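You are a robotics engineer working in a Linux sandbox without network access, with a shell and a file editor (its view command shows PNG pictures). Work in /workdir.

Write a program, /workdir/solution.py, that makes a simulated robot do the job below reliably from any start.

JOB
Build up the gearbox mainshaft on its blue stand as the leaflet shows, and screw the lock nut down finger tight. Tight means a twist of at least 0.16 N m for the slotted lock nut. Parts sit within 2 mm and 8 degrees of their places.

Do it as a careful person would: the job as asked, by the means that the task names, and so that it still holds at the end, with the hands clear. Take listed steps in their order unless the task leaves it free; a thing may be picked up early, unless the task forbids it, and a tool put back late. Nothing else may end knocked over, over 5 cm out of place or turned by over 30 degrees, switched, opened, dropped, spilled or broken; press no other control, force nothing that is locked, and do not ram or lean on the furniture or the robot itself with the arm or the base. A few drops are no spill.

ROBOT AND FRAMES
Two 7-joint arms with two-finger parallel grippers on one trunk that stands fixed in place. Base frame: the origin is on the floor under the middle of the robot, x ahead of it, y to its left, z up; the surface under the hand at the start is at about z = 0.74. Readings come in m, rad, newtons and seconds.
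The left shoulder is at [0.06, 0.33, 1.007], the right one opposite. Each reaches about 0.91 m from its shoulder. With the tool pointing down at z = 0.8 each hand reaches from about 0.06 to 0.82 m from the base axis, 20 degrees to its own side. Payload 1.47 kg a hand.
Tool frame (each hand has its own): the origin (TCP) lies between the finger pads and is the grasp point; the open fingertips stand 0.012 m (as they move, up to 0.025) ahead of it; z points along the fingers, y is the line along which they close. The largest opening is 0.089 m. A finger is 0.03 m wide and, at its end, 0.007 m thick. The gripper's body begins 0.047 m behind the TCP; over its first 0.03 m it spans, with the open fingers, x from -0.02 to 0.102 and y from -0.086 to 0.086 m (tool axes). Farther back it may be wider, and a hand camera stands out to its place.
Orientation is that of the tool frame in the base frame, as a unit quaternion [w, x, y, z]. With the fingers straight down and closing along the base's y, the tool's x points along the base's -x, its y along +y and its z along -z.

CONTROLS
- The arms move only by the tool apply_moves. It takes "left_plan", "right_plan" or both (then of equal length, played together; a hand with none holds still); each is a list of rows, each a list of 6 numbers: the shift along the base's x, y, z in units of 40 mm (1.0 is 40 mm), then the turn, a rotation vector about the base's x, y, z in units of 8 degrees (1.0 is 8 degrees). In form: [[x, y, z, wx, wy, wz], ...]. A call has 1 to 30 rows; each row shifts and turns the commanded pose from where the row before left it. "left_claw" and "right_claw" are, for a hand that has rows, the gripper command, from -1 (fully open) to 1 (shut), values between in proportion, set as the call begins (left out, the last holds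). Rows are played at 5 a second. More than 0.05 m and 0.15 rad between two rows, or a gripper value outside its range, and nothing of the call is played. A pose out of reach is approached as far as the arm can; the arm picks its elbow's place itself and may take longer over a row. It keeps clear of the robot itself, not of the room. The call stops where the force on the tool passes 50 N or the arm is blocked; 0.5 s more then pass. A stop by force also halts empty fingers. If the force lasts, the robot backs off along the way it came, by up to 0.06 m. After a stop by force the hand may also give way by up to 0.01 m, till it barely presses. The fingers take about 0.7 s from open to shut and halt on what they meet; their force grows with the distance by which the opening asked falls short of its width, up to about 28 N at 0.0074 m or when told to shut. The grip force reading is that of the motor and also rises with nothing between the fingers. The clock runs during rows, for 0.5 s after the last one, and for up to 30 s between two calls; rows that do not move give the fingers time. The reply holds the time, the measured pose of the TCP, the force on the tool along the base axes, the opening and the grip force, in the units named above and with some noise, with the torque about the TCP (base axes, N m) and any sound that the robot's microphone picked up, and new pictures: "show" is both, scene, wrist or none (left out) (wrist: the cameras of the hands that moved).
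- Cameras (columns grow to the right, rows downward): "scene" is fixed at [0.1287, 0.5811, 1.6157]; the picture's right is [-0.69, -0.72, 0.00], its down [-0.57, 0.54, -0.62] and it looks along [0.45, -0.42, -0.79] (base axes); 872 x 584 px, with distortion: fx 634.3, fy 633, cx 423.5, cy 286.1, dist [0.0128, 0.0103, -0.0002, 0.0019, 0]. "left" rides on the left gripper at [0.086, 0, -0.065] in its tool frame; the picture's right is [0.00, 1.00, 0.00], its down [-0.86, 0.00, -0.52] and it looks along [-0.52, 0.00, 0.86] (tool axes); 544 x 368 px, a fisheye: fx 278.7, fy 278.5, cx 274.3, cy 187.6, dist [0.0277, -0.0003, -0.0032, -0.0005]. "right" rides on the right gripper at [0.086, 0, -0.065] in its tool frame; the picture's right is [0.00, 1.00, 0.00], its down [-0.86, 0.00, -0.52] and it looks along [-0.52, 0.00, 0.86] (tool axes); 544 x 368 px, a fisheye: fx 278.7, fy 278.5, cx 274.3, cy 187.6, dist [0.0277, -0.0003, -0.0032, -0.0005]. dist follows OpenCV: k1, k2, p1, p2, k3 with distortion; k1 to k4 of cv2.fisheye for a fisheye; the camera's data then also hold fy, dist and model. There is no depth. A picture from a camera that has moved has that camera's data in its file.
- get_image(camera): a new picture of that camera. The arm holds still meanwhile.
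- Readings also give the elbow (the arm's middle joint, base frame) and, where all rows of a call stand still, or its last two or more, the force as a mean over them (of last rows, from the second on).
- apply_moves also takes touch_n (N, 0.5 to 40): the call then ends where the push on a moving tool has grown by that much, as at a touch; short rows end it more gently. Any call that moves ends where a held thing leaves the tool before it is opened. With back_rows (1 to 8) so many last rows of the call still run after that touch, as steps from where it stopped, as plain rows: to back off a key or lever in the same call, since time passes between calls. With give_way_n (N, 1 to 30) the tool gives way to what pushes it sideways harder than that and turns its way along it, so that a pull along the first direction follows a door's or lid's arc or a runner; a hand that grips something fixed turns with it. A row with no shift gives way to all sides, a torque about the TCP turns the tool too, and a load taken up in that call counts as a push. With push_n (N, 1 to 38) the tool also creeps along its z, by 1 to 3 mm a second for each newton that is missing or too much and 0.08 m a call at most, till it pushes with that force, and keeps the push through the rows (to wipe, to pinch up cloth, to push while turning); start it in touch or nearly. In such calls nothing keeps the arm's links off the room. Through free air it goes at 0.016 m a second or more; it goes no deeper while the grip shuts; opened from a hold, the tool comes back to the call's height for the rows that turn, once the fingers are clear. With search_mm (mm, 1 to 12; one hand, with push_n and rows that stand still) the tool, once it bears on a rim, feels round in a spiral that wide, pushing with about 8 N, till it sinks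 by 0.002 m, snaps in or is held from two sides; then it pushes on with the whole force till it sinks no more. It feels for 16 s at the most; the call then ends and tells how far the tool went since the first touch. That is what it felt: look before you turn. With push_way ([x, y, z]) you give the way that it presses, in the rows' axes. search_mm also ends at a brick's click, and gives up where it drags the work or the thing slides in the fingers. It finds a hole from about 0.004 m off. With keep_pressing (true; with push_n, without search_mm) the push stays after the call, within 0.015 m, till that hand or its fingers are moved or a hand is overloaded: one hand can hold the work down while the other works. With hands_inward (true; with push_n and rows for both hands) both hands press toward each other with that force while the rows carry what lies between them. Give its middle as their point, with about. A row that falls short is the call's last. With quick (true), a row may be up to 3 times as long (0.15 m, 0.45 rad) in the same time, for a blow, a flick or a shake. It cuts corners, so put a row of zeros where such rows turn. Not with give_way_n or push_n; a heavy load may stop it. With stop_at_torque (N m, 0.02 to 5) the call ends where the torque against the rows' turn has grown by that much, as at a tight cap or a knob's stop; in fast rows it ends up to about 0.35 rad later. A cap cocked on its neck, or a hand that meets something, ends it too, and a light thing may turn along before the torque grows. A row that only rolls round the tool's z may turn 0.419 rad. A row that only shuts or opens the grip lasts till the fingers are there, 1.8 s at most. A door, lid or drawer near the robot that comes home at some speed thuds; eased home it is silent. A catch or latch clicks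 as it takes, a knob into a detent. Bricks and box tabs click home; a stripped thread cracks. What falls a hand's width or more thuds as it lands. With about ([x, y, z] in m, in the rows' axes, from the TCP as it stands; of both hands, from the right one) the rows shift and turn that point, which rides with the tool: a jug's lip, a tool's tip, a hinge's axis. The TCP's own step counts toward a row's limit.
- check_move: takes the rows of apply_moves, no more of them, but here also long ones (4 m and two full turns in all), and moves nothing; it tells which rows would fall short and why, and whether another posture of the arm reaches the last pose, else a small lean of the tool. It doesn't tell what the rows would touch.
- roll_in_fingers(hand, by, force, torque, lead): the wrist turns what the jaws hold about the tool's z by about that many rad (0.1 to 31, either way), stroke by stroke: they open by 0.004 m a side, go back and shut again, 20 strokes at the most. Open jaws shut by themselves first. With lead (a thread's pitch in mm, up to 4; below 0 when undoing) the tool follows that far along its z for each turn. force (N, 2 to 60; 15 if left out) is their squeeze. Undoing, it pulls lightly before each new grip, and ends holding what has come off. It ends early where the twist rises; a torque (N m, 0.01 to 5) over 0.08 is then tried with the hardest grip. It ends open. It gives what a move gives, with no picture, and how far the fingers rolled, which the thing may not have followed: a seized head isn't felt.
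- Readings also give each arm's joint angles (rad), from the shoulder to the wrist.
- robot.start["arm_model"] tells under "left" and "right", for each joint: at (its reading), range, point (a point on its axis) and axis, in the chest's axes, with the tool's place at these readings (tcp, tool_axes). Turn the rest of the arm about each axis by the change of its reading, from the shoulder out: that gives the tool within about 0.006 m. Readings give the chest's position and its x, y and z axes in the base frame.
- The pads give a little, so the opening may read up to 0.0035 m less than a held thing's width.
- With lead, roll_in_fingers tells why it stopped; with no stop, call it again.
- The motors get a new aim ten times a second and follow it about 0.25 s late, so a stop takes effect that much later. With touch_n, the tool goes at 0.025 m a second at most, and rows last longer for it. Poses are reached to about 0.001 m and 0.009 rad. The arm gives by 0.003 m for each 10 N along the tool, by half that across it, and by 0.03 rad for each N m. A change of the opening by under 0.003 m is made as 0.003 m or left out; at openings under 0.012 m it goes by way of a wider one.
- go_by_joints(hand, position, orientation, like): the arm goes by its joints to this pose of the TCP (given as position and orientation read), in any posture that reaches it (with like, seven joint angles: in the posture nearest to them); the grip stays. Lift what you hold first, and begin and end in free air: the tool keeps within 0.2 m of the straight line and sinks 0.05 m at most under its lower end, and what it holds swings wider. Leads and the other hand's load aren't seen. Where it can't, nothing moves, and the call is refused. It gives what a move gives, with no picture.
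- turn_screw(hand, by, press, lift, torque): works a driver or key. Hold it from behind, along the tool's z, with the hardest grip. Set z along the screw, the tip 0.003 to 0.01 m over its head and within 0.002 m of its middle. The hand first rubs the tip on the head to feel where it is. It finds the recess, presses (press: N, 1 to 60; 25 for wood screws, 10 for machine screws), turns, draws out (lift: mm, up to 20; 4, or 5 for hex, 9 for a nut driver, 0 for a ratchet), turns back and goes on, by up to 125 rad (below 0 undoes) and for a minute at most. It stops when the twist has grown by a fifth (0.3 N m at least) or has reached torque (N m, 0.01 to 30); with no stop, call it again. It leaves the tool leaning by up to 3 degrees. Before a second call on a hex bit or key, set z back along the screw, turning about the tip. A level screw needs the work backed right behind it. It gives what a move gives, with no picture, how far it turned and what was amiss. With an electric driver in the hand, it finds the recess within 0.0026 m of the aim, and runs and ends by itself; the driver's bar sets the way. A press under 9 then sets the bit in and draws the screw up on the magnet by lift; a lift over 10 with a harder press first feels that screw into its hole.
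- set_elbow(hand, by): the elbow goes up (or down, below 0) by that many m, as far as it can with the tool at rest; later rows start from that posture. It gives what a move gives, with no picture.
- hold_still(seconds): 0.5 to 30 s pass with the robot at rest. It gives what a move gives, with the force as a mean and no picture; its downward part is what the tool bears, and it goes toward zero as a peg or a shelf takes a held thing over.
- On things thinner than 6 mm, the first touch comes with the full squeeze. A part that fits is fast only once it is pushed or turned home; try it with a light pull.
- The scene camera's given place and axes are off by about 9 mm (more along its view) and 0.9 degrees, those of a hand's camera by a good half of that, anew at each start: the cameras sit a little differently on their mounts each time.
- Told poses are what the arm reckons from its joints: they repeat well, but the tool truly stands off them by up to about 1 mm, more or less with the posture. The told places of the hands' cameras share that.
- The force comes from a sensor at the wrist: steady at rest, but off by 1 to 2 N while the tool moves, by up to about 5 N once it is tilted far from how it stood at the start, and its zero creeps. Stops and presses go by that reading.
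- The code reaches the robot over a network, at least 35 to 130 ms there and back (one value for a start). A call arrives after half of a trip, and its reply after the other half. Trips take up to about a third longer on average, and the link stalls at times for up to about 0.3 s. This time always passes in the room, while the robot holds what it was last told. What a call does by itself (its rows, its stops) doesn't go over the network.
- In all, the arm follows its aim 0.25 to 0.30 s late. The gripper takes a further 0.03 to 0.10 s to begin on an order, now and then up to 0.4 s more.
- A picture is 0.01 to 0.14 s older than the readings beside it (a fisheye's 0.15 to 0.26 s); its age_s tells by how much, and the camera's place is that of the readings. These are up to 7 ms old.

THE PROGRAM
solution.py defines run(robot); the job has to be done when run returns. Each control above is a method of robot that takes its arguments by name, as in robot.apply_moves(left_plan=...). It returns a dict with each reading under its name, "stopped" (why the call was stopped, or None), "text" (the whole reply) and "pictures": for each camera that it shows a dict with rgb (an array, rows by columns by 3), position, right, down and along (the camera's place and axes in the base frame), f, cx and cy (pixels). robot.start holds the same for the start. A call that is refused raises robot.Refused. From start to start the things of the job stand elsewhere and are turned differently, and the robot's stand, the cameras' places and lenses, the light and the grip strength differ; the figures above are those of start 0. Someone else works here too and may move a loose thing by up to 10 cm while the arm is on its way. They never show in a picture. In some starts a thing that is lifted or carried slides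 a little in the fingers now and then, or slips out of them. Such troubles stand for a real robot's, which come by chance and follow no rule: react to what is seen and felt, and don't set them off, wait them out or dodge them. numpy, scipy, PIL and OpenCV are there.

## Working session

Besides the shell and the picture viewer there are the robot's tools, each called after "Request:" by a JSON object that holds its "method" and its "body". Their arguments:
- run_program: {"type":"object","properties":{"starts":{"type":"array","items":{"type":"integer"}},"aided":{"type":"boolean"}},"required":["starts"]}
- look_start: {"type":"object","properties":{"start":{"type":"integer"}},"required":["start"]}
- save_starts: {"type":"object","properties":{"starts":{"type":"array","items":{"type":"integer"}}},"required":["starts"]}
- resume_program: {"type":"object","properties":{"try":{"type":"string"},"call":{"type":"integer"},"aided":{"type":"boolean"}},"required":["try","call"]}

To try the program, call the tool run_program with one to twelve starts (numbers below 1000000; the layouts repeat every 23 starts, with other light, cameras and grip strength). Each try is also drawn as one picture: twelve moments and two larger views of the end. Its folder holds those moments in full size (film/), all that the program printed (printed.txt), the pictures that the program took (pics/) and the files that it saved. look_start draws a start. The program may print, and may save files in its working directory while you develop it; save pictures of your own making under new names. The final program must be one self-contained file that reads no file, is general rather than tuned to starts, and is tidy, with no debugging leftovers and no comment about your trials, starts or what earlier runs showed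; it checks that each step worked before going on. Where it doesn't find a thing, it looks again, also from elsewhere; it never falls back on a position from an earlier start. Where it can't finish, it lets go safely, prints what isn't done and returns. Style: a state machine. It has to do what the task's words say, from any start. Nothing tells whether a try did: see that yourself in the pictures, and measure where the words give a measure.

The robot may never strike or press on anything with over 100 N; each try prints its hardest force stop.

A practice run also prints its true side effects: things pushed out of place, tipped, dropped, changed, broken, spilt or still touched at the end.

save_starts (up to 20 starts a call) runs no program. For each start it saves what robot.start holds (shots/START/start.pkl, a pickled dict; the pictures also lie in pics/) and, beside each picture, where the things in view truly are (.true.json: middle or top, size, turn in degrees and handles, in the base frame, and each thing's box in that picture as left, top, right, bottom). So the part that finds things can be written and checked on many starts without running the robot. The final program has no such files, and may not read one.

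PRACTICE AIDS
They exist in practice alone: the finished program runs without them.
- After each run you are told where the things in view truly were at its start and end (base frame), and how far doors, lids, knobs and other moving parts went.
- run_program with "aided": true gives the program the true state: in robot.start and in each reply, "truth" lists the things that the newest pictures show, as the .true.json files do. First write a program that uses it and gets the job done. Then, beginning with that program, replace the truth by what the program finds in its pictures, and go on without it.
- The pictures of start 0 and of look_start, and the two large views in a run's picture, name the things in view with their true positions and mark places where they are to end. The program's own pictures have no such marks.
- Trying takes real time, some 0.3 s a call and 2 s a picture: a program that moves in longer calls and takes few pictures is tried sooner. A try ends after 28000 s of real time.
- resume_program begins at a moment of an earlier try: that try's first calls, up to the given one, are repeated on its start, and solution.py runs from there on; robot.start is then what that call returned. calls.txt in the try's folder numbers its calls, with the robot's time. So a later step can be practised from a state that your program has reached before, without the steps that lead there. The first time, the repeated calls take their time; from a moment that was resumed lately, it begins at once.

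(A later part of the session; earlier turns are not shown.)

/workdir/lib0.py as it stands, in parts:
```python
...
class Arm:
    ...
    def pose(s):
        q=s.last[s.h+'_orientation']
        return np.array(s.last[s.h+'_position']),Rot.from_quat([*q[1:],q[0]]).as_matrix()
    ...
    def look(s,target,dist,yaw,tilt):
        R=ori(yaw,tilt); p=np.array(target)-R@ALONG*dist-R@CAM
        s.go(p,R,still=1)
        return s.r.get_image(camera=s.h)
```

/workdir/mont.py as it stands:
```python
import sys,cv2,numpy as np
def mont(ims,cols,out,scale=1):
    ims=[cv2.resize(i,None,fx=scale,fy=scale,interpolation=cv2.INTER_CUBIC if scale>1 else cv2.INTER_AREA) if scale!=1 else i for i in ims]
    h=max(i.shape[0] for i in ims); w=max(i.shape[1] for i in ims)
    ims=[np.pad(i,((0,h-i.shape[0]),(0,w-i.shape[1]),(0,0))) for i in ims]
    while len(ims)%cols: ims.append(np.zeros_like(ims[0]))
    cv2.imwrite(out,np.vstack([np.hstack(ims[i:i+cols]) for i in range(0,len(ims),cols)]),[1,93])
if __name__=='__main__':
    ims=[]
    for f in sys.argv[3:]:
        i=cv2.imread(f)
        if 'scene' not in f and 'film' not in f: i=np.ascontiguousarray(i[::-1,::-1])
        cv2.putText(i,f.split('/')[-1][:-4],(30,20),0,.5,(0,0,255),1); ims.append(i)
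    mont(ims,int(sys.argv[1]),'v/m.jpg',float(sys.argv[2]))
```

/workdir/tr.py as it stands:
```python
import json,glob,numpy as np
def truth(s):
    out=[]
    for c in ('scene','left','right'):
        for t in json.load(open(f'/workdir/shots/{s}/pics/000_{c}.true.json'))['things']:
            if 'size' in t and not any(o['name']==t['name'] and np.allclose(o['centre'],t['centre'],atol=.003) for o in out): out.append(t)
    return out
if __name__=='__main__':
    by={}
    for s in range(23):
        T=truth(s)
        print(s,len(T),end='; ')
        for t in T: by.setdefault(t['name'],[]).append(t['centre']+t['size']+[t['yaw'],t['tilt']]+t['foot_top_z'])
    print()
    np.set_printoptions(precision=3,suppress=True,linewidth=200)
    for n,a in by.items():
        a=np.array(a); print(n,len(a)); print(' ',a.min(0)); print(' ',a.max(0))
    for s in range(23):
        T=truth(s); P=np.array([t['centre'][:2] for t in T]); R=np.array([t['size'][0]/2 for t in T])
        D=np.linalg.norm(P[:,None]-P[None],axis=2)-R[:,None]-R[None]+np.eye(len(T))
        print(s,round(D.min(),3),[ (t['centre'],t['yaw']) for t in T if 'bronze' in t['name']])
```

```bash
cd /workdir; mkdir -p src; cat > src/a_basics.py <<'E'
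"""Builds up the gearbox mainshaft on its stand and screws the lock nut down finger tight.

The hand cameras calibrate themselves on a survey of the bench. Every part is a body of revolution
that is fitted to the pictures. The left hand takes each part with leaning fingers, so that the shaft
can pass the palm, threads it on and feels its height. Lengths are in m, angles in rad.
"""
from dataclasses import dataclass, field

import cv2
import numpy as np
from scipy import ndimage
from scipy.optimize import least_squares, linear_sum_assignment
from scipy.spatial.transform import Rotation

MM = 0.001
DEG = np.pi / 180
UP = np.array([0.0, 0.0, 1.0])
BENCH = 0.740
WIDEST = 0.0888
LENS = np.array([0.086, 0.0, -0.065])


class Trouble(Exception):
    """A step did not come out as meant."""


def rot(vector):
    return Rotation.from_rotvec(vector).as_matrix()


def rotvec(matrix):
    return Rotation.from_matrix(matrix).as_rotvec()


def unit(v):
    return v / (np.linalg.norm(v, axis=-1, keepdims=True) + 1e-12)


def angle_between(a, b):
    return np.arccos(np.clip((unit(a) * unit(b)).sum(-1), -1, 1))


def level(heading):
    return np.array([np.cos(heading), np.sin(heading), 0.0])


def tilt_to(axis):
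    """The shortest rotation that takes the vertical to this axis."""
    hinge = np.cross(UP, axis)
    hinge = unit(hinge) if np.linalg.norm(hinge) > 1e-9 else level(0)
    return rot(hinge * angle_between(UP, axis))


def aim(heading, lean):
    """Tool axes with the camera on the side of `heading` and the fingers leaning that way."""
    return rot(UP * heading) @ rot([0, -lean, 0]) @ np.diag([1.0, -1.0, -1.0])


def fingertip(width):
    """How far the fingertips stand ahead of the TCP at this opening."""
    wide_open = 0.6448
    now = wide_open - (WIDEST - width) / 0.11
    return 0.012 + 0.055 * (np.sqrt(1 - now ** 2) - np.sqrt(1 - wide_open ** 2))
E
cat > src/b_arm.py <<'E'
class Arm:
    """Kinematics of one arm, for many postures at once."""

    def __init__(self, start, side):
        model = start["arm_model"][side]
        chest, origin = np.array(start["chest axes"]).T, np.array(start["chest position"])
        self.at, self.limits = np.array(model["at"]), np.array(model["range"])
        self.points = np.array(model["point"]) @ chest.T + origin
        self.axes = unit(np.array(model["axis"]) @ chest.T)
        self.cross = np.array([np.cross(np.eye(3), axis) for axis in self.axes])
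        self.tcp = chest @ model["tcp"] + origin
        self.tool = rot(rotvec(chest @ np.array(model["tool_axes"]).T))
        self.low, self.high = self.limits[:, 0] + 0.6, self.limits[:, 1] - 0.6
        self.low[3], self.high[3], self.low[5] = 0.8, 2.7, 0.65

    def forward(self, q):
        """Tool position, tool axes, and a point and the axis of each joint."""
        R, shift = np.tile(np.eye(3), (len(q), 1, 1)), np.zeros((len(q), 3))
        points, axes = [], []
        for point, axis, cross, turn in zip(self.points, self.axes, self.cross, (q - self.at).T[..., None, None]):
            points.append(R @ point + shift)
            axes.append(R @ axis)
            R = R @ (np.eye(3) + np.sin(turn) * cross + (1 - np.cos(turn)) * (cross @ cross))
            shift = points[-1] - R @ point
        return R @ self.tcp + shift, R @ self.tool, np.stack(points, 1), np.stack(axes, 1)

    def strain(self, q):
        """Grows near joint limits, a straight elbow or a straight wrist."""
        return 4 * ((q - np.clip(q, self.low, self.high)) ** 2).sum(-1) + 0.25 * q[..., 2] ** 2

    def solve(self, p, R, q, steps=26):
        """Least strained postures for these poses, starting from q; also which of them are valid."""
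        for step in range(steps):
            tcp, tool, points, axes = self.forward(q)
            error = np.hstack([p - tcp, 0.3 * rotvec(R @ tool.transpose(0, 2, 1))])
            jacobian = np.concatenate([np.cross(axes, tcp[:, None] - points), 0.3 * axes], 2)
            ease = 4 * (np.clip(q, self.low, self.high) - q)
            damping = 4.0 * (ease != 0) + 0.3
            damping[:, 2] += 0.25
            ease[:, 2] -= 0.25 * q[:, 2]
            weight = 10 ** min(2 + 0.4 * step, 5.5)
            normal = weight * jacobian @ jacobian.transpose(0, 2, 1) + damping[..., None] * np.eye(7)
            pull = weight * jacobian @ error[..., None] + ease[..., None] * (step < steps - 4)
            change = np.linalg.solve(normal, pull)[..., 0]
            q = q + change * np.minimum(1, 0.4 / (abs(change).max(1, keepdims=True) + 1e-9))
        inside = ((q > self.limits[:, 0] + 0.1) & (q < self.limits[:, 1] - 0.1)).all(1)
        return q, inside & (np.linalg.norm(error, axis=1) < 0.5 * MM) & (q[:, 3] > 0.55) & (q[:, 5] > 0.25)

    def postures(self, p, R):
        """The best posture for each pose and its strain, which is infinite where there is none."""
        p, R = np.atleast_2d(p), R.reshape(-1, 3, 3)
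        wrist = p - 0.25 * R[:, :, 2] - self.points[0]
        bearing = np.arctan2(wrist[:, 1], wrist[:, 0])
        heading = np.arctan2(R[:, 1, 0] + R[:, 0, 1], R[:, 0, 0] - R[:, 1, 1])
        turn = (heading - bearing + np.pi) % (2 * np.pi) - np.pi
        seeds = np.tile([0, 0.3, 0, 1.8, 0, 0.8, 0], (3, len(p), 1))
        seeds[..., 0] = bearing * self.axes[0, 2]
        seeds[..., 4] = np.array([-1.3, 0, 1.3])[:, None]
        seeds[..., 6] = -turn * self.axes[0, 2] - 0.8 * seeds[..., 4]
        q, valid = self.solve(np.tile(p, (3, 1)), np.tile(R, (3, 1, 1)), seeds.reshape(-1, 7))
        strain = np.where(valid, self.strain(q), np.inf).reshape(3, -1)
        return q.reshape(3, -1, 7)[strain.argmin(0), np.arange(len(p))], strain.min(0)

    def links(self, q):
        """Balls (x, y, z, radius) that cover the forearm and the wrist."""
        tcp, tool, points, _ = self.forward(q)
        elbow, wrist = points[:, 3], points[:, 5]
        middles = [elbow + share * (wrist - elbow) for share in (0, 0.25, 0.5, 0.75, 1)]
        middles += [tcp - back * tool[:, :, 2] for back in (0.17, 0.21, 0.25)]
        radii = np.broadcast_to(np.array([0.075] * 5 + [0.05] * 3)[:, None], (len(q), 8, 1))
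        return np.concatenate([np.stack(middles, 1), radii], 2)
E
cat > src/c_room.py <<'E'
def box_points(xs, ys, zs, spacing):
    ticks = [np.linspace(a, b, int(np.ceil((b - a) / spacing)) + 1) for a, b in (xs, ys, zs)]
    return np.stack(np.meshgrid(*ticks), -1).reshape(-1, 3)


GRIPPER_BODY = np.vstack([
    box_points((-0.020, 0.028), (-0.030, 0.030), (-0.047, -0.047), 0.012),
    box_points((-0.022, 0.030), (-0.045, 0.045), (-0.095, -0.070), 0.026),
    box_points((-0.037, 0.037), (-0.040, 0.040), (-0.150, -0.120), 0.030),
    box_points((-0.053, -0.030), (-0.016, 0.016), (-0.110, -0.075), 0.018),
    box_points((0.070, 0.102), (-0.014, 0.014), (-0.090, -0.058), 0.016),
    np.linspace([0.035, 0, -0.120], [0.075, 0, -0.085], 4)])


def gripper_points(width):
    """Points, in tool axes, that outline the gripper at this opening."""
    finger = [(x, width / 2 + share * min(0.007 + 0.46 * back, 0.036), fingertip(width) - back)
              for back in (0, 0.005, 0.011, 0.019, 0.028, 0.038, 0.050, 0.064)
              for x in (-0.015, -0.005, 0.005, 0.015) for share in (0, 1)]
    return np.vstack([finger, np.array(finger) * [1, -1, 1], GRIPPER_BODY])


def prism(middle, top, radius=0.0, half=(0.0, 0.0), yaw=0.0):
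    """An obstacle: a rounded rectangle that stands on the bench and reaches up to `top`."""
    return [middle[0], middle[1], np.cos(yaw), np.sin(yaw), half[0], half[1], radius, top]


def clearance(points, prisms, within=0.06):
    """Distance of each point from the nearest obstacle; below zero inside one, `within` at most."""
    gap = np.full(points.shape[:-1], within)
    for x, y, c, s, a, b, radius, top in prisms:
        dx, dy, dz = points[..., 0] - x, points[..., 1] - y, points[..., 2] - top
        near = (dz < within) & (dx * dx + dy * dy < (np.hypot(a, b) + radius + within) ** 2)
        dx, dy, dz = dx[near], dy[near], dz[near]
        u, v = abs(c * dx + s * dy) - a, abs(c * dy - s * dx) - b
        side = np.hypot(np.maximum(u, 0), np.maximum(v, 0)) + np.minimum(np.maximum(u, v), 0) - radius
        distance = np.hypot(np.maximum(side, 0), np.maximum(dz, 0)) + np.minimum(np.maximum(side, dz), 0)
        gap[near] = np.minimum(gap[near], distance)
    return gap


def placed(points, p, R):
    """Tool points in the base frame, for each of the poses."""
    return points @ np.swapaxes(R, -1, -2) + p[..., None, :]
E
cat > src/e_view.py <<'E'
class View:
    """One picture of a hand camera. `mount` corrects the told place (3) and axes (3) of the camera."""

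    def __init__(self, picture, mount):
        self.rgb = np.ascontiguousarray(picture["rgb"])
        self.told_p = np.array(picture["position"], float)
        self.told_R = rot(rotvec(np.array([picture["right"], picture["down"], picture["along"]]).T))
        self.focal = np.array([picture["f"], picture["fy"]])
        self.middle = np.array([picture["cx"], picture["cy"]])
        self.bend = np.array([*picture["dist"][3::-1], 1.0])
        self.remount(mount)

    def remount(self, mount):
        self.p, self.R = self.told_p + self.told_R @ mount[:3], self.told_R @ rot(mount[3:])

    def pixel(self, points):
        local = (points - self.p) @ self.R
        aside = np.hypot(local[..., 0], local[..., 1]) + 1e-12
        angle = np.arctan2(aside, local[..., 2])
        return local[..., :2] * (angle * np.polyval(self.bend, angle ** 2) / aside)[..., None] * self.focal + self.middle

    def ray(self, pixels):
        """Directions, in camera axes, in which these pixels look."""
        flat = (pixels - self.middle) / self.focal
        angle = bent = np.linalg.norm(flat, axis=-1, keepdims=True)
        for _ in range(8):
            angle = bent / np.polyval(self.bend, angle ** 2)
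        return np.concatenate([unit(flat) * np.sin(angle), np.cos(angle)], -1)
E
cat > build.py <<'E'
import glob,sys
parts=[open(f).read().strip('\n') for f in sorted(glob.glob('/workdir/src/*.py'))]
open('/workdir/built.py','w').write('\n\n\n'.join(parts)+'\n')
E
python3 build.py; cat > t1.py <<'E'
from built import *
import pickle,time
np.set_printoptions(precision=2,suppress=True,linewidth=150)
st=pickle.load(open('shots/0/start.pkl','rb')); A=Arm(st,'left')
print(A.forward(np.array([st['left_joint angles']]))[0],st['left_position'])
H=np.arange(-180,180,15)
for lean in (45,52,60):
  for c in ([.64,.077,.83],[.64,.077,.96],[.64,.277,.83],[.64,.277,.96]):
    t=time.time(); q,cost=A.postures(np.tile(c,(len(H),1)),np.array([aim(h*DEG,lean*DEG) for h in H]))
    print(lean,c,' '.join(f'{h}:{c:.1f}' for h,c in zip(H,cost) if c<9))
print(time.time()-t)
for c in ([.64,.077,.94],[.64,.277,.94],[.64,.077,.98]):
    q,cost=A.postures(np.tile(c,(len(H),1)),np.array([aim(h*DEG,0) for h in H]))
    print(0,c,' '.join(f'{h}:{c:.1f}' for h,c in zip(H,cost) if c<9))
print('survey')
for x,y in ((.42,-.15),(.68,-.2),(.72,0),(.72,.2),(.7,.42),(.42,.42),(.42,.14),(.55,.1)):
  for lean in (31,40):
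    Rs=np.array([aim(h*DEG,lean*DEG) for h in H]); q,cost=A.postures(np.array([x,y,1.07])-Rs@LENS,Rs)
    print(x,y,lean,' '.join(f'{h}:{c:.1f}' for h,c in zip(H,cost) if c<9))
E
python3 t1.py
```

```text
[[0.37 0.13 1.18]] [0.3679, 0.1338, 1.1811]
45 [0.64, 0.077, 0.83] -135:0.3 -120:0.0 -105:0.0 -90:0.0 -75:0.0 -60:0.0 -45:0.2 -30:0.3 -15:0.3 0:0.1 15:0.0 30:0.0 45:0.0 60:0.0 75:0.0
45 [0.64, 0.077, 0.96] -120:0.0 -105:0.0 -90:0.0 -75:0.0 -60:0.0 -45:0.3 -30:0.5 -15:0.5 0:0.2 15:0.0 30:0.0 45:0.0 60:0.0 75:0.0
45 [0.64, 0.277, 0.83] -135:0.2 -120:0.0 -105:0.0 -90:0.0 -75:0.0 -60:0.0 -45:0.0 -30:0.2 -15:0.3 0:0.4 15:0.2 30:0.1 45:0.0 60:0.0 75:0.0 90:0.0 105:0.0 120:0.0
45 [0.64, 0.277, 0.96] -120:0.0 -105:0.0 -90:0.0 -75:0.0 -60:0.0 -45:0.0 -30:0.4 -15:0.6 0:0.6 15:0.6 30:0.0 45:0.0 60:0.0 75:0.0 90:0.0 105:0.0
52 [0.64, 0.077, 0.83] -120:0.0 -105:0.0 -90:0.0 -75:0.0 -60:0.0 -45:0.1 -30:0.3 -15:0.3 0:0.1 15:0.0 30:0.0 45:0.0 60:0.0 75:0.0
52 [0.64, 0.077, 0.96] -120:0.0 -105:0.0 -90:0.0 -75:0.0 -60:0.0 -45:0.3 -30:0.5 -15:0.5 0:0.2 15:0.0 30:0.0 45:0.0 60:0.0 75:0.0
52 [0.64, 0.277, 0.83] -120:0.0 -105:0.0 -90:0.0 -75:0.0 -60:0.0 -45:0.0 -30:0.1 -15:0.3 0:0.3 15:0.1 30:0.0 45:0.0 60:0.0 75:0.0 90:0.0 105:0.0
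52 [0.64, 0.277, 0.96] -120:0.0 -105:0.0 -90:0.0 -75:0.0 -60:0.0 -45:0.0 -30:0.3 -15:0.6 0:0.6 15:0.5 30:0.0 45:0.0 60:0.0 75:0.0 90:0.0 105:0.0
60 [0.64, 0.077, 0.83] -120:0.0 -105:0.0 -90:0.0 -75:0.0 -60:0.0 -45:0.0 -30:0.4 -15:0.3 0:0.0 15:0.0 30:0.0 45:0.0 60:0.0 75:0.0
60 [0.64, 0.077, 0.96] -120:0.0 -105:0.0 -90:0.0 -75:0.0 -60:0.0 -45:0.2 -30:0.5 -15:0.5 0:0.1 15:0.0 30:0.0 45:0.0 60:0.0 75:0.0
60 [0.64, 0.277, 0.83] -120:0.0 -105:0.0 -90:0.0 -75:0.0 -60:0.0 -45:0.0 -30:0.1 -15:0.3 0:0.5 15:0.1 30:0.0 45:0.0 60:0.0 75:0.0 90:0.0 105:0.0
60 [0.64, 0.277, 0.96] -120:0.3 -105:0.0 -90:0.0 -75:0.0 -60:0.0 -45:0.0 -30:0.1 -15:0.6 0:0.6 15:0.3 30:0.0 45:0.0 60:0.0 75:0.0 90:0.0 105:0.0
0.013924598693847656
0 [0.64, 0.077, 0.94] -180:0.1 -165:0.0 -150:0.0 -135:0.0 -120:0.0 -105:0.0 -90:0.0 -75:0.0 -60:0.0 -45:0.0 -30:0.0 -15:0.0 0:0.0 15:0.0 30:0.0 45:0.0 60:0.0 75:0.0 90:0.0 105:0.0 120:0.0 135:0.1 150:0.5 165:0.4
0 [0.64, 0.277, 0.94] -180:0.5 -165:0.2 -150:0.0 -135:0.0 -120:0.0 -105:0.0 -90:0.0 -75:0.0 -60:0.0 -45:0.0 -30:0.0 -15:0.0 0:0.0 15:0.0 30:0.0 45:0.0 60:0.0 75:0.0 90:0.0 105:0.0 120:0.0 135:0.0 150:0.1 165:0.4
0 [0.64, 0.077, 0.98] -180:0.1 -165:0.0 -150:0.0 -135:0.0 -120:0.0 -105:0.0 -90:0.0 -75:0.0 -60:0.0 -45:0.0 -30:0.0 -15:0.0 0:0.0 15:0.0 30:0.0 45:0.0 60:0.0 75:0.0 90:0.0 105:0.0 120:0.0 135:0.2 150:0.5 165:0.4
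survey
0.42 -0.15 31 -165:0.0 -150:0.0 -135:0.0 -120:0.0 -105:0.0 -90:0.0 -75:0.1 -60:0.3 -45:0.3 -30:0.1 -15:0.0 0:0.0 15:0.0 30:0.0 45:0.0 60:0.0
0.42 -0.15 40 -165:0.1 -150:0.0 -135:0.0 -120:0.0 -105:0.0 -90:0.0 -75:0.4 -30:0.3 -15:0.0 0:0.0 15:0.0 30:0.0 45:0.0 60:0.2
0.68 -0.2 31 -75:0.0 -60:0.0 -45:0.0 -30:0.0 -15:0.0 0:0.1
0.68 -0.2 40 -75:0.0 -60:0.0 -45:0.1 -30:0.1 -15:0.0 0:0.0
0.72 0 31 -90:0.0 -75:0.0 -60:0.0 -45:0.0 -30:0.1 -15:0.0 0:0.0 15:0.0 30:0.0
0.72 0 40 -90:0.0 -75:0.0 -60:0.0 -45:0.1 -30:0.3 -15:0.2 0:0.0 15:0.0 30:0.0 45:0.1
0.72 0.2 31 -90:0.0 -75:0.0 -60:0.0 -45:0.0 -30:0.1 -15:0.2 0:0.2 15:0.0 30:0.0 45:0.0 60:0.0 75:0.0
0.72 0.2 40 -90:0.0 -75:0.0 -60:0.0 -45:0.0 -30:0.2 -15:0.4 0:0.3 15:0.1 30:0.0 45:0.0 60:0.0 75:0.0
0.7 0.42 31 -90:0.1 -75:0.0 -60:0.0 -45:0.0 -30:0.0 -15:0.1 0:0.3 15:0.3 30:0.1 45:0.0 60:0.0 75:0.0 90:0.0 105:0.0
0.7 0.42 40 -90:0.1 -75:0.0 -60:0.0 -45:0.0 -30:0.0 -15:0.2 0:0.5 15:0.5 30:0.2 45:0.0 60:0.0 75:0.0 90:0.0 105:0.0
0.42 0.42 31 -180:0.5 -165:0.6 -150:0.5 -135:0.3 -120:0.1 -105:0.0 -90:0.0 -75:0.0 -60:0.0 -45:0.0 -30:0.0 -15:0.1 0:0.2 15:0.2 30:0.2 45:0.0 60:0.0 75:0.0 90:0.0 105:0.0 120:0.0 135:0.0 150:0.1 165:0.4
0.42 0.42 40 -180:0.4 -165:0.5 -150:0.4 -135:0.3 -120:0.1 -105:0.0 -90:0.0 -75:0.0 -60:0.0 -45:0.0 -30:0.0 -15:0.1 0:0.3 15:0.4 30:0.3 45:0.1 60:0.0 75:0.0 90:0.0 105:0.0 120:0.0 135:0.0 150:0.1 165:0.3
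0.42 0.14 31 -180:0.3 -165:0.1 -150:0.0 -135:0.0 -120:0.0 -105:0.0 -90:0.0 -75:0.0 -60:0.0 -45:0.1 -30:0.1 -15:0.1 0:0.0 15:0.0 30:0.0 45:0.0 60:0.0 75:0.0 90:0.0 105:0.1 120:0.2 135:0.4 150:0.6 165:0.4
0.42 0.14 40 -180:0.2 -165:0.1 -150:0.0 -135:0.0 -120:0.0 -105:0.0 -90:0.0 -75:0.0 -60:0.0 -45:0.1 -30:0.2 -15:0.2 0:0.0 15:0.0 30:0.0 45:0.0 60:0.0 75:0.0 90:0.0 105:0.1 120:0.2 135:0.3 150:0.5 165:0.4
0.55 0.1 31 -165:0.1 -150:0.0 -135:0.0 -120:0.0 -105:0.0 -90:0.0 -75:0.0 -60:0.0 -45:0.1 -30:0.4 -15:0.3 0:0.1 15:0.0 30:0.0 45:0.0 60:0.0 75:0.0 90:0.0 105:0.0
0.55 0.1 40 -150:0.0 -135:0.0 -120:0.0 -105:0.0 -90:0.0 -75:0.0 -60:0.0 -45:0.4 -30:0.4 -15:0.4 0:0.3 15:0.0 30:0.0 45:0.0 60:0.0 75:0.0 90:0.0 105:0.0
```

```bash
cd /workdir; cat > src/d_hand.py <<'E'
class Hand:
    """One arm with its gripper and camera."""

    def __init__(self, robot, side):
        self.robot, self.side = robot, side
        self.arm = Arm(robot.start, side)
        self.mount = np.zeros(6)
        self.load = np.zeros((0, 3))
        self.read(robot.start)

    def read(self, reply):
        def reading(name):
            return np.array(reply[f"{self.side}_{name}"], float)

        self.p, self.q, self.width = reading("position"), reading("joint angles"), float(reading("width"))
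        self.R = Rotation.from_quat(np.roll(reading("orientation"), -1)).as_matrix()
        self.force, self.torque = reading("contact_force"), reading("torque")
        self.stopped = reply["stopped"]
        self.fell_short = any("out of reach" in key for key in reply)

    def call(self, control, **arguments):
        try:
            self.read(getattr(self.robot, control)(**arguments))
        except self.robot.Refused as refusal:
            raise Trouble(f"{control} was refused: {refusal}") from None

    def play(self, rows, **options):
        self.call("apply_moves", **{f"{self.side}_plan": np.array(rows).tolist()}, **options)

    def look(self):
        return View(self.robot.get_image(camera=self.side)["pictures"][self.side], self.mount)

    def grip(self, width):
        self.play([[0.0] * 6], **{f"{self.side}_claw": float(np.clip(1 - 2 * width / WIDEST, -1, 1))})

    def slide(self, p, R=None, step=0.03, touch=None):
        """Moves straight to a pose. Tells whether it got there; `touch` (N) ends the move at a contact."""
        shift, turn = p - self.p, np.zeros(3) if R is None else rotvec(R @ self.R.T)
        count = int(min(29, max(np.linalg.norm(shift) / step, np.linalg.norm(turn) / (4 * DEG)))) + 1
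        row = [*(shift / count / 0.04), *(turn / count / (8 * DEG))]
        self.play([row] * count, **({"touch_n": touch} if touch else {}))
        return not (self.stopped or self.fell_short)

    def settle(self, p, R):
        """Takes out what is left of the error at a pose in free air."""
        for _ in range(4):
            if np.linalg.norm(p - self.p) < 0.5 * MM and np.linalg.norm(rotvec(R @ self.R.T)) < 0.4 * DEG:
                break
            if not self.slide(p, R):
                raise Trouble("the hand cannot hold its pose")

    def gaps(self, q, obstacles):
        """The least distance of arm, gripper and load from the obstacles, for each posture."""
        p, R = self.arm.forward(q)[:2]
        points = placed(np.vstack([gripper_points(self.width), self.load]), p, R)
        balls = self.arm.links(q)
        return np.min([clearance(points, obstacles + [TRUNK]).min(1), points[..., 2].min(1) - BENCH,
                       (clearance(balls[..., :3], obstacles, 0.14) - balls[..., 3]).min(1)], 0)

    def raised(self, q):
        """The posture itself and postures higher up, each with its cost."""
        p, R = self.arm.forward(q[None])[:2]
        inward = -unit((p[0] - self.arm.points[0]) * [1, 1, 0])
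        shifts = np.array([rise * (UP + pull * inward) for pull in (0, 0.7) for rise in (0.03, 0.06, 0.1, 0.15, 0.22)])
        higher, valid = self.arm.solve(p + shifts, np.repeat(R, len(shifts), 0), np.tile(q, (len(shifts), 1)))
        return [(0.0, q)] + list(zip(np.linalg.norm(shifts[valid], axis=1), higher[valid]))

    def route(self, goal, obstacles):
        """Postures that lead to the goal clear of the obstacles, as low as may be."""
        margin = min(0.02, 0.8 * self.gaps(np.array([self.q, goal]), obstacles).min() - MM)

        def clear(a, b):
            count = 3 + int(abs(a - b).max() / 0.06)
            return self.gaps(np.linspace(a, b, count), obstacles).min() >= margin

        if clear(self.q, goal):
            return [goal]
        ups = [(cost, q) for cost, q in self.raised(self.q) if clear(self.q, q)]
        downs = [(cost, q) for cost, q in self.raised(goal) if clear(q, goal)]
        pairs = sorted(((a + b, up, down) for a, up in ups for b, down in downs), key=lambda pair: pair[0])
        for _, up, down in pairs:
            if clear(up, down):
                return [up, down, goal]
        middle = self.arm.postures(self.arm.points[0] * [1, 0.5, 0] + [0.42, 0, 1.08], aim(0, 0))[0][0]
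        up = next((q for _, q in ups if clear(q, middle)), None)
        down = next((q for _, q in downs if clear(middle, q)), None)
        if up is None or down is None:
            raise Trouble("there is no free way for the arm")
        return [up, middle, down, goal]

    def travel(self, p, R, obstacles):
        """Goes to a pose through free air; with a part in the fingers, in short and gentle stages."""
        goal, strain = self.arm.postures(p, R)
        if not np.isfinite(strain[0]):
            raise Trouble("a pose is out of reach")
        for corner in self.route(goal[0], obstacles):
            if abs(corner - self.q).max() < 0.01:
                continue
            way = self.arm.forward(np.linspace(self.q, corner, 9))[0]
            length = np.linalg.norm(np.diff(way, axis=0), axis=1).sum() + 0.12 * abs(corner - self.q).max()
            stages = np.linspace(self.q, corner, 2 + int(length / (0.16 if len(self.load) else 0.7)))[1:]
            for q, place, axes in zip(stages, *self.arm.forward(stages)[:2]):
                self.call("go_by_joints", hand=self.side, position=place.tolist(), like=q.tolist(),
                          orientation=np.roll(Rotation.from_matrix(axes).as_quat(), 1).tolist())
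                if self.stopped:
                    raise Trouble(f"stopped on the way: {self.stopped}")

    def view_from(self, target, ways, distance, obstacles):
        """Takes a picture of the target from the handiest of these directions, which it also returns."""
        axes = np.array([aim(heading, lean) for heading in np.arange(0, 360, 20) * DEG
                         for lean in np.arange(-10, 61, 10) * DEG])
        sight = -np.einsum("wi,rij->wrj", ways, axes)
        pitch = np.arctan2(-sight[..., 0], sight[..., 2])
        way, turn = np.nonzero((abs(pitch - 19 * DEG) < 8 * DEG) & (abs(sight[..., 1]) < 0.55))
        p = target + distance * ways[way] - axes[turn] @ LENS
        q, strain = self.arm.postures(p, axes[turn])
        cost = strain + abs(q - self.q).max(1)
        for best in np.argsort(cost)[:np.isfinite(cost).sum()]:
            if self.gaps(q[best][None], obstacles)[0] > 0.025:
                self.travel(p[best], axes[turn[best]], obstacles)
                self.call("hold_still", seconds=0.5)
                return self.look(), ways[way[best]]
        return None, None
E
cat >> src/c_room.py <<'E'


TRUNK = prism((0, 0), 1.4, radius=0.17)
E
python3 build.py
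cat > col1.py <<'E'
from built import *
from tr import truth
import json,time
SURVEY=[(.44,.10,-150,25),(.42,-.15,-105,31),(.68,-.20,-50,33),(.72,.02,-80,31),(.64,.10,15,45),(.72,.24,45,33),(.68,.44,80,31),(.42,.42,100,28),(.50,.20,115,5)]
NAMES=['washer','needle','gear','ring','hub','sleeve','spacer','bearing','nut']
def run(robot):
    L=Hand(robot,'left'); R=Hand(robot,'right')
    blind=[prism((.6,.1),.92,half=(.4,.9)),prism((1.05,.1),1.03,half=(.2,.9)),prism((.5,.9),2,half=(1,.28))]
    R.travel(np.array([.25,-.48,1.12]),aim(-60*DEG,0),blind)
    seen={}
    def note(tag):
        r=robot.get_image(camera='left')
        for t in r['truth']:
            if 'size' in t: seen[t['name']+str(np.round(t['centre'],2))]=t
        log.append(dict(tag=tag,truth=r['truth']))
    log=[]
    for x,y,h,l in SURVEY:
        M=aim(h*DEG,l*DEG); L.travel(np.array([x,y,1.08])-M@LENS,M,blind); L.call('hold_still',seconds=.5); note('survey')
    T=list(seen.values()); parts=[t for t in T if any(n in t['name'] for n in NAMES)]
    print(len(parts),[t['name'] for t in T if t not in parts])
    lf=[t for t in T if t['name']=='leaflet']
    v=View(robot.start['pictures']['left'],L.mount)
    S=None
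    for v in (L.look(),):
        c=v.rgb.astype(float); m=(c[...,2]>1.35*c[...,0]+8)&(c[...,2]>c[...,1]*1.1)
        yy,xx=np.nonzero(m); d=v.ray(np.stack([xx,yy],1).astype(float))@v.R.T; P=v.p+d*((.755-v.p[2])/d[:,2])[:,None]
        P=P[(abs(P[:,0]-.64)<.09)&(abs(P[:,1]-.18)<.2)]
    bs=[t for t in T if t['name']=='parts board']
    S=np.median(P,0) if len(P)>50 else np.array([.64,np.mean([b['centre'][1] for b in bs]),0])
    print('stand',S,len(P),[b['centre'] for b in bs])
    obs=[prism(S,.92,radius=.04),prism((.6,.1),.775,half=(.4,.9)),prism((.5,S[1]+.8),2,half=(1,.26)),prism((1.0,S[1]-.7),1.1,half=(.25,.22))]
    for t in lf: obs.append(prism(t['centre'],1.02,half=(.21,.1),yaw=t['yaw']*DEG))
    ways=np.array([rot(UP*a*DEG)@[np.sin(.52),0,np.cos(.52)] for a in range(0,360,30)])
    while parts:
        t=min(parts,key=lambda t:np.linalg.norm(t['centre']-L.p)); parts.remove(t); c=np.array(t['centre'])
        ok=np.array([clearance(c+np.linspace(.03,.2,12)[:,None]*w,obs[:1]).min()>.01 for w in ways])
        w=None
        for k in range(2):
            cand=ways[ok] if w is None else ways[ok&(angle_between(ways,w)>.7)]
            def look():
                note(t['name']+str(t['centre'])); return 1
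            L.look=look
            try: got,w2=L.view_from(c,cand,.19,obs) if len(cand) else (None,None)
            except Trouble as e: print(t['name'],e); break
            if got is None: print('no view',t['name'],c,k); break
            w=w2
    json.dump(log,open('log.json','w'))
E
cat > solution.py <<'E'
import sys
sys.path.insert(0,'/workdir')
from col1 import *
E
```

```text
(no output)
```

Request:
{"method": "run_program", "body": {"starts": [0,11], "aided": true}}

```text
start 0: the program ran to its end; ended at 126 s after 120 calls; force stops 0; side effects: none; picture: runs/017_start0/film.png
truly, at the start (base frame, m): bronze thrust washer middle [0.569, -0.072, 0.759], turned -88.0 degrees; large needle bearing middle [0.499, -0.073, 0.761], turned 48.0 degrees; large gear middle [0.42, 0.412, 0.753], turned 16.0 degrees; brass synchro ring middle [0.649, 0.021, 0.761], turned -88.0 degrees; splined hub middle [0.68, 0.441, 0.756], turned 151.0 degrees; grooved sleeve middle [0.558, 0.226, 0.75], turned 153.0 degrees; brass synchro ring middle [0.652, -0.069, 0.761], turned -88.0 degrees; small needle bearing middle [0.474, 0.151, 0.752], turned 167.0 degrees; medium gear middle [0.822, 0.471, 0.752], turned 168.0 degrees; black spacer middle [0.565, 0.118, 0.747], turned 68.0 degrees; small gear middle [0.354, 0.231, 0.749], turned 14.0 degrees; ball bearing middle [0.734, 0.143, 0.746], turned -108.0 degrees; steel washer middle [0.434, -0.078, 0.759], turned -88.0 degrees; slotted lock nut middle [0.712, 0.26, 0.746], turned 101.0 degrees
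truly, at the end (base frame, m): bronze thrust washer middle [0.569, -0.072, 0.759], turned -88.0 degrees; large needle bearing middle [0.499, -0.073, 0.761], turned 48.0 degrees; large gear middle [0.42, 0.412, 0.753], turned 16.0 degrees; brass synchro ring middle [0.649, 0.021, 0.761], turned -88.0 degrees; splined hub middle [0.68, 0.441, 0.756], turned 151.0 degrees; grooved sleeve middle [0.558, 0.226, 0.75], turned 153.0 degrees; brass synchro ring middle [0.652, -0.069, 0.761], turned -88.0 degrees; small needle bearing middle [0.474, 0.151, 0.752], turned 167.0 degrees; medium gear middle [0.822, 0.471, 0.752], turned 168.0 degrees; black spacer middle [0.565, 0.118, 0.747], turned 68.0 degrees; small gear middle [0.354, 0.231, 0.749], turned 14.0 degrees; ball bearing middle [0.734, 0.143, 0.746], turned -108.0 degrees; steel washer middle [0.434, -0.078, 0.759], turned -88.0 degrees; slotted lock nut middle [0.712, 0.26, 0.746], turned 101.0 degrees; leaflet middle [0.93, 0.116, 0.873], turned -89.0 degrees; parts board middle [0.542, -0.028, 0.751], turned -88.0 degrees
14 ['parts board', 'parts board', 'yellow hose plug', 'leaflet']
stand [0.62022207 0.17703776 0.755     ] 492 [[0.542, -0.028, 0.751], [0.635, 0.377, 0.751]]

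start 11: the program ran to its end; ended at 110 s after 113 calls; force stops 0; side effects: none; picture: runs/017_start11/film.png
truly, at the start (base frame, m): bronze thrust washer middle [0.673, -0.165, 0.759], turned -90.0 degrees; large needle bearing middle [0.564, 0.061, 0.756], turned -94.0 degrees; large gear middle [0.747, 0.056, 0.753], turned -180.0 degrees; brass synchro ring middle [0.756, -0.075, 0.761], turned -90.0 degrees; splined hub middle [0.624, 0.242, 0.756], turned 135.0 degrees; grooved sleeve middle [0.57, 0.453, 0.75], turned -53.0 degrees; brass synchro ring middle [0.756, -0.165, 0.761], turned -90.0 degrees; small needle bearing middle [0.535, -0.013, 0.756], turned -128.0 degrees; medium gear middle [0.52, 0.291, 0.76], turned -122.0 degrees; black spacer middle [0.531, 0.09, 0.747], turned -113.0 degrees; small gear middle [0.459, 0.04, 0.749], turned -94.0 degrees; ball bearing middle [0.411, -0.132, 0.746], turned -80.0 degrees; steel washer middle [0.538, -0.165, 0.759], turned -90.0 degrees; slotted lock nut middle [0.509, 0.148, 0.754], turned -170.0 degrees
truly, at the end (base frame, m): bronze thrust washer middle [0.673, -0.165, 0.759], turned -90.0 degrees; large needle bearing middle [0.564, 0.061, 0.756], turned -94.0 degrees; large gear middle [0.747, 0.056, 0.753], turned -180.0 degrees; brass synchro ring middle [0.756, -0.075, 0.761], turned -90.0 degrees; splined hub middle [0.624, 0.242, 0.756], turned 135.0 degrees; grooved sleeve middle [0.57, 0.453, 0.75], turned -53.0 degrees; brass synchro ring middle [0.756, -0.165, 0.761], turned -90.0 degrees; small needle bearing middle [0.535, -0.013, 0.756], turned -128.0 degrees; medium gear middle [0.52, 0.291, 0.76], turned -122.0 degrees; black spacer middle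 [0.531, 0.09, 0.747], turned -113.0 degrees; small gear middle [0.459, 0.04, 0.749], turned -94.0 degrees; ball bearing middle [0.411, -0.132, 0.746], turned -80.0 degrees; steel washer middle [0.538, -0.165, 0.759], turned -90.0 degrees; slotted lock nut middle [0.509, 0.148, 0.754], turned -170.0 degrees; parts board middle [0.612, 0.246, 0.751], turned -90.0 degrees
14 ['parts board', 'parts board', 'yellow hose plug', 'leaflet']
stand [0.63163438 0.09851367 0.755     ] 1254 [[0.612, 0.246, 0.751], [0.648, -0.12, 0.751]]
no view brass synchro ring [ 0.756 -0.165  0.761] 1
no view large gear [0.747 0.056 0.753] 1
```

```bash
cd /workdir; ls -la --time-style=full-iso runs/017*/pics/*.png | awk '{print $7,$9}' | sed -n '1p;5p;20p;38p;40p;44p;60p;$p'; python3 mont.py 3 1 $(ls runs/017_start11/pics/*left.png | head -12)
```

```text
00:00:00.000000000 runs/017_start0/pics/000_left.png
00:00:00.000000000 runs/017_start0/pics/008_left.png
00:00:00.000000000 runs/017_start0/pics/060_left.png
00:00:00.000000000 runs/017_start0/pics/124_left.png
00:00:00.000000000 runs/017_start0/pics/135_left.png
00:00:00.000000000 runs/017_start11/pics/000_scene.png
00:00:00.000000000 runs/017_start11/pics/059_left.png
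00:00:00.000000000 runs/017_start11/pics/131_left.png
```

View /workdir/v/m.jpg

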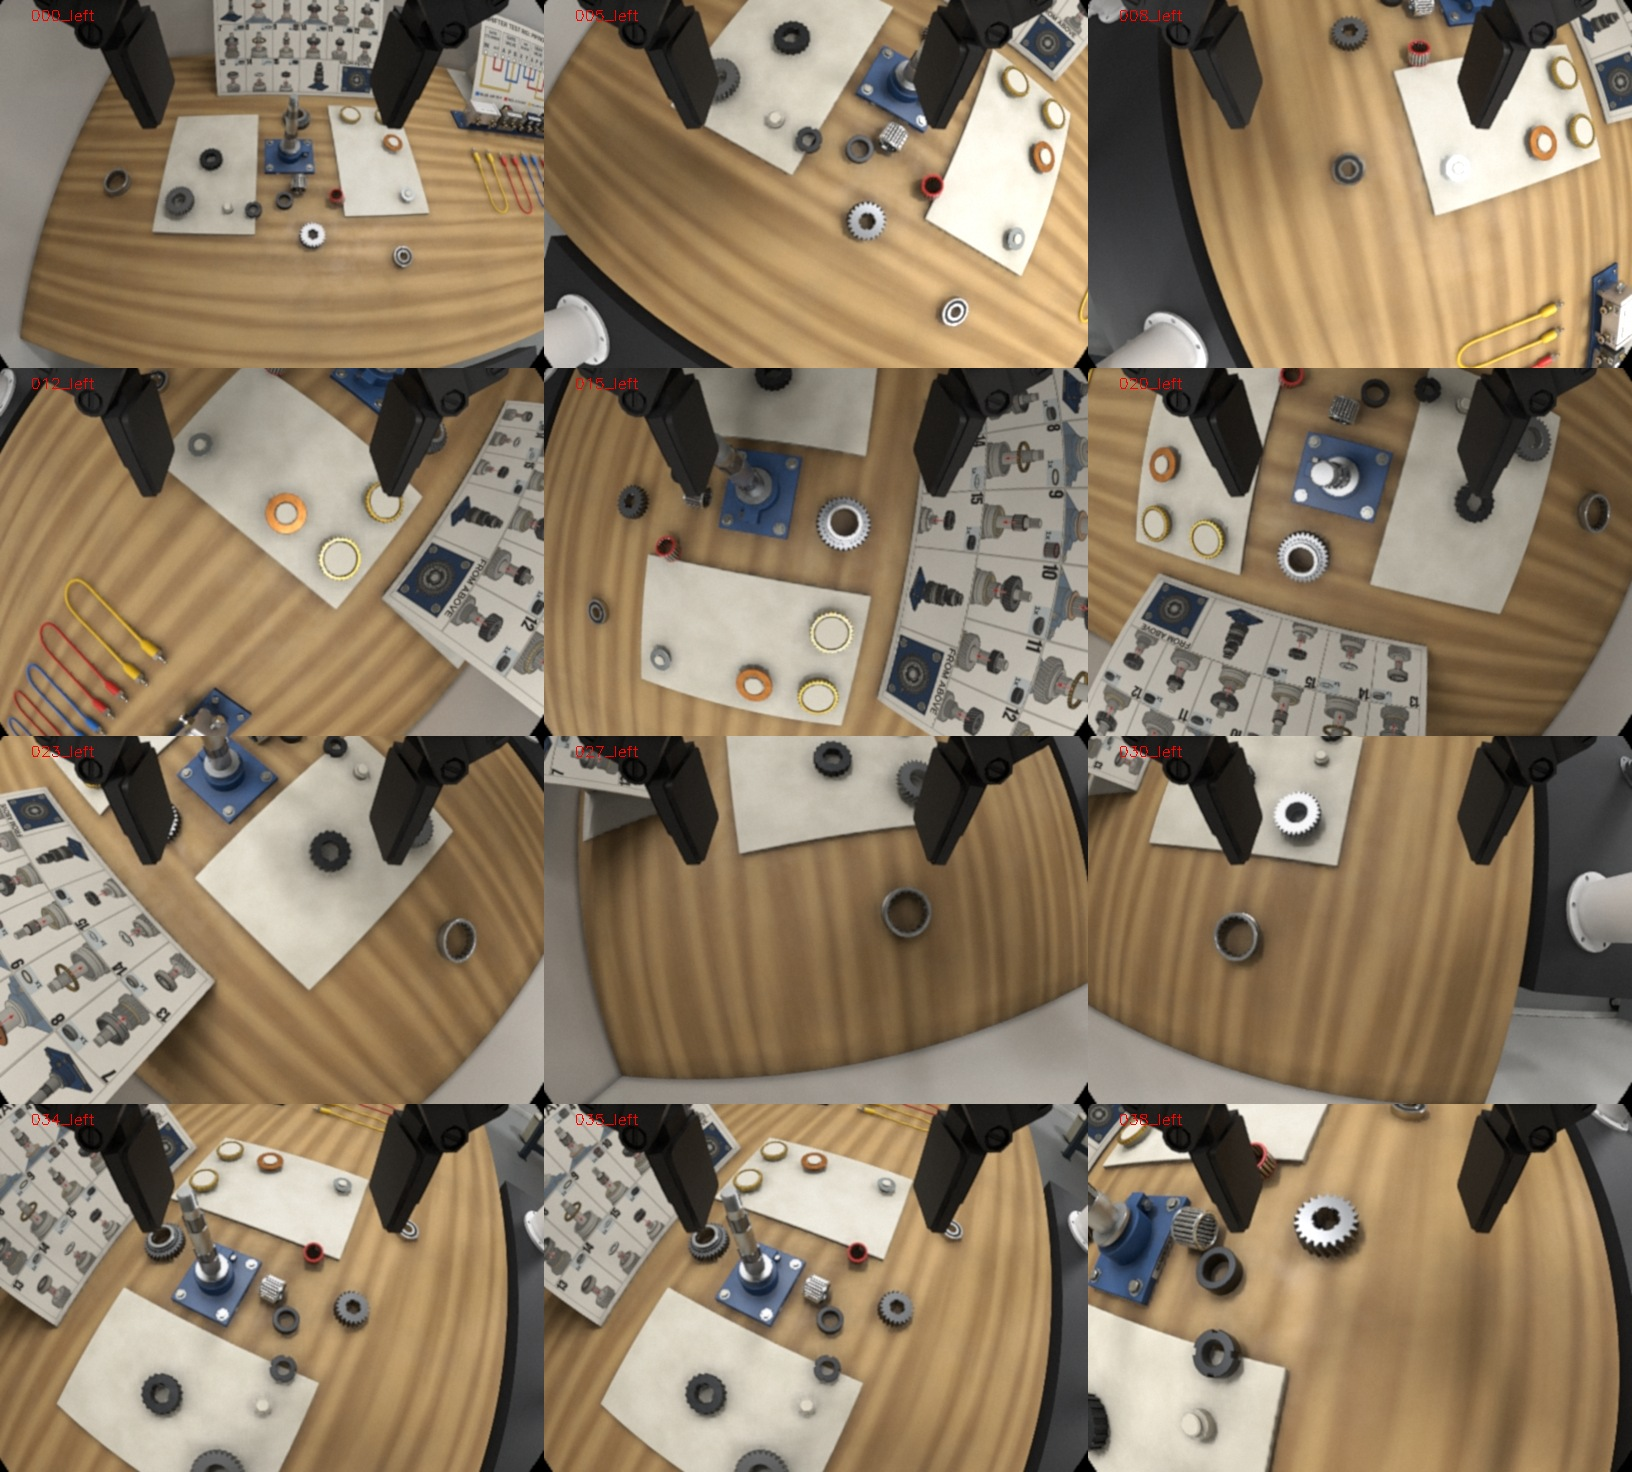

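```bash
cd /workdir; cat > t2.py <<'E'
from built import *
import pickle,sys
st=pickle.load(open('shots/0/start.pkl','rb')); side=sys.argv[1]
class Rb: start=st
L=Hand(Rb,side); A=L.arm
v=View(st['pictures'][side],np.zeros(6)); CR=L.R.T@v.R
m=np.ones((368,544),np.uint8); G=gripper_points(WIDEST)
for f in (G[:64],G[64:128]):
    cv2.fillConvexPoly(m,cv2.convexHull(v.pixel(placed(f,L.p,L.R)).astype(np.int32)),0)
m=cv2.erode(m,np.ones((31,31),np.uint8),borderValue=0)
cv2.imwrite('v/m.jpg',v.rgb[...,::-1]*(m[...,None]*.5+.5))
X,Y=np.meshgrid(np.arange(.32,.88,.02),np.arange(-.30,.66,.02) if side=='left' else np.arange(-.34,.05,.02)); P=np.stack([X,Y,X*0+.755],-1).reshape(-1,3)
P=P[~((P[:,0]>.82)&(P[:,1]>-.1)&(P[:,1]<.3))]
blind=[prism((.6,.1),.92,half=(.4,.9)),prism((1.05,.1),1.03,half=(.2,.9)),prism((.5,.9),2,half=(1,.28))]
C=[(x,y,h,l) for x in (.40,.48,.56,.64,.72,.78) for y in np.arange(-.3,.51,.1) for h in range(-150,151,30) for l in (10,20,30,45)]
Rs=np.array([aim(h*DEG,l*DEG) for x,y,h,l in C]); E=np.array([[x,y,1.08] for x,y,h,l in C]); q,c=A.postures(E-Rs@LENS,Rs)
ok=c<.08; ok[ok]=L.gaps(q[ok],blind)>.025
W=[];I=np.nonzero(ok)[0]
for i in I:
    v.p=E[i]; v.R=Rs[i]@CR; u=v.pixel(P).round().astype(int); ins=(u[:,0]>=0)&(u[:,0]<544)&(u[:,1]>=0)&(u[:,1]<368)
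    w=np.zeros(len(P)); w[ins]=m[u[ins,1],u[ins,0]]; d=np.linalg.norm(P-v.p,axis=1); W.append(w*np.clip((.55-d)/.13,0,1))
W=np.array(W); N=int(sys.argv[2]); sel=[]
f=lambda t:-np.exp(-t*.8).sum(-1)
for k in range(N): sel.append(np.argmax(f(W[sel].sum(0)+W)))
for it in range(4):
    for k in range(N):
        o=sel[:k]+sel[k+1:]; s=f(W[o].sum(0)+W)
        for j in o: s[np.linalg.norm(E[I]-E[I[j]],axis=1)<.12]=-1e9
        sel[k]=np.argmax(s)
print([tuple(np.round(C[I[s]],2).tolist()) for s in sel]); t=W[sel].sum(0); print(np.percentile(t,[0,2,10,50]).round(1)); print(P[t<2.3][:,:2].round(2).tolist()[:30])
E
python3 t2.py left 12; python3 t2.py right 5
```

```text
[(0.72, 0.0, 0.0, 20.0), (0.48, 0.3, 0.0, 10.0), (0.48, -0.2, -90.0, 10.0), (0.78, 0.3, 0.0, 10.0), (0.48, 0.5, 90.0, 20.0), (0.48, 0.0, -150.0, 30.0), (0.64, 0.1, 0.0, 20.0), (0.56, 0.4, 90.0, 30.0), (0.64, -0.2, -90.0, 30.0), (0.64, 0.3, 120.0, 20.0), (0.64, 0.5, 90.0, 20.0), (0.56, -0.1, -90.0, 30.0)]
[1.4 2.5 3.1 4.4]
[[0.32, -0.3], [0.34, -0.3], [0.36, -0.3], [0.88, -0.3], [0.88, -0.28], [0.88, -0.14], [0.86, -0.12], [0.88, -0.12], [0.32, 0.0], [0.8, 0.0], [0.8, 0.02], [0.88, 0.3], [0.88, 0.32], [0.88, 0.34], [0.88, 0.62], [0.88, 0.64]]
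[(0.64, -0.3, -90.0, 10.0), (0.64, -0.1, 90.0, 20.0), (0.48, -0.1, -60.0, 30.0), (0.48, -0.3, 60.0, 45.0), (0.56, -0.2, -90.0, 20.0)]
[1.6 1.9 2.6 4. ]
[[0.84, -0.34], [0.86, -0.34], [0.88, -0.34], [0.86, -0.32], [0.88, -0.32], [0.86, -0.3], [0.88, -0.3], [0.86, -0.28], [0.88, -0.28], [0.86, -0.26], [0.88, -0.26], [0.86, -0.24], [0.78, -0.06], [0.32, -0.04], [0.78, -0.04], [0.8, -0.04], [0.78, -0.02], [0.8, -0.02], [0.32, 0.0], [0.78, 0.0], [0.8, 0.0], [0.32, 0.02], [0.34, 0.02], [0.78, 0.02], [0.8, 0.02], [0.32, 0.04], [0.34, 0.04], [0.36, 0.04], [0.76, 0.04], [0.78, 0.04]][ WARN:0@0.240] global loadsave.cpp:1063 imwrite_ Unsupported depth image for selected encoder is fallbacked to CV_8U.
[ WARN:0@0.173] global loadsave.cpp:1063 imwrite_ Unsupported depth image for selected encoder is fallbacked to CV_8U.
```

View /workdir/v/m.jpg

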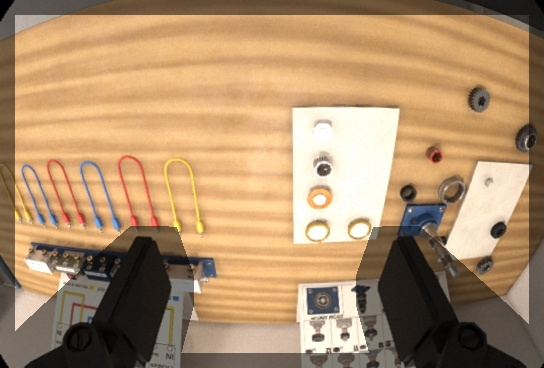

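```bash
cd /workdir; python3 - <<'E'
import re
s=open('col1.py').read()
s=re.sub(r'SURVEY=.*','SURVEY=[(.48,0,-150,30),(.48,-.2,-90,10),(.64,-.2,-90,30),(.74,-.1,-45,30),(.72,.04,0,20),(.62,.12,-80,45),(.40,.14,-90,25),(.48,.3,0,10),(.78,.3,0,10),(.66,.24,40,45),(.66,.5,90,20),(.48,.5,90,20),(.56,.3,120,20)]',s)
s=s.replace("print(len(parts),[t['name'] for t in T if t not in parts])","").replace("print('stand',S,len(P),[b['centre'] for b in bs])","S[0]=.64")
open('col1.py','w').write(s)
E
```

```text
(no output)
```

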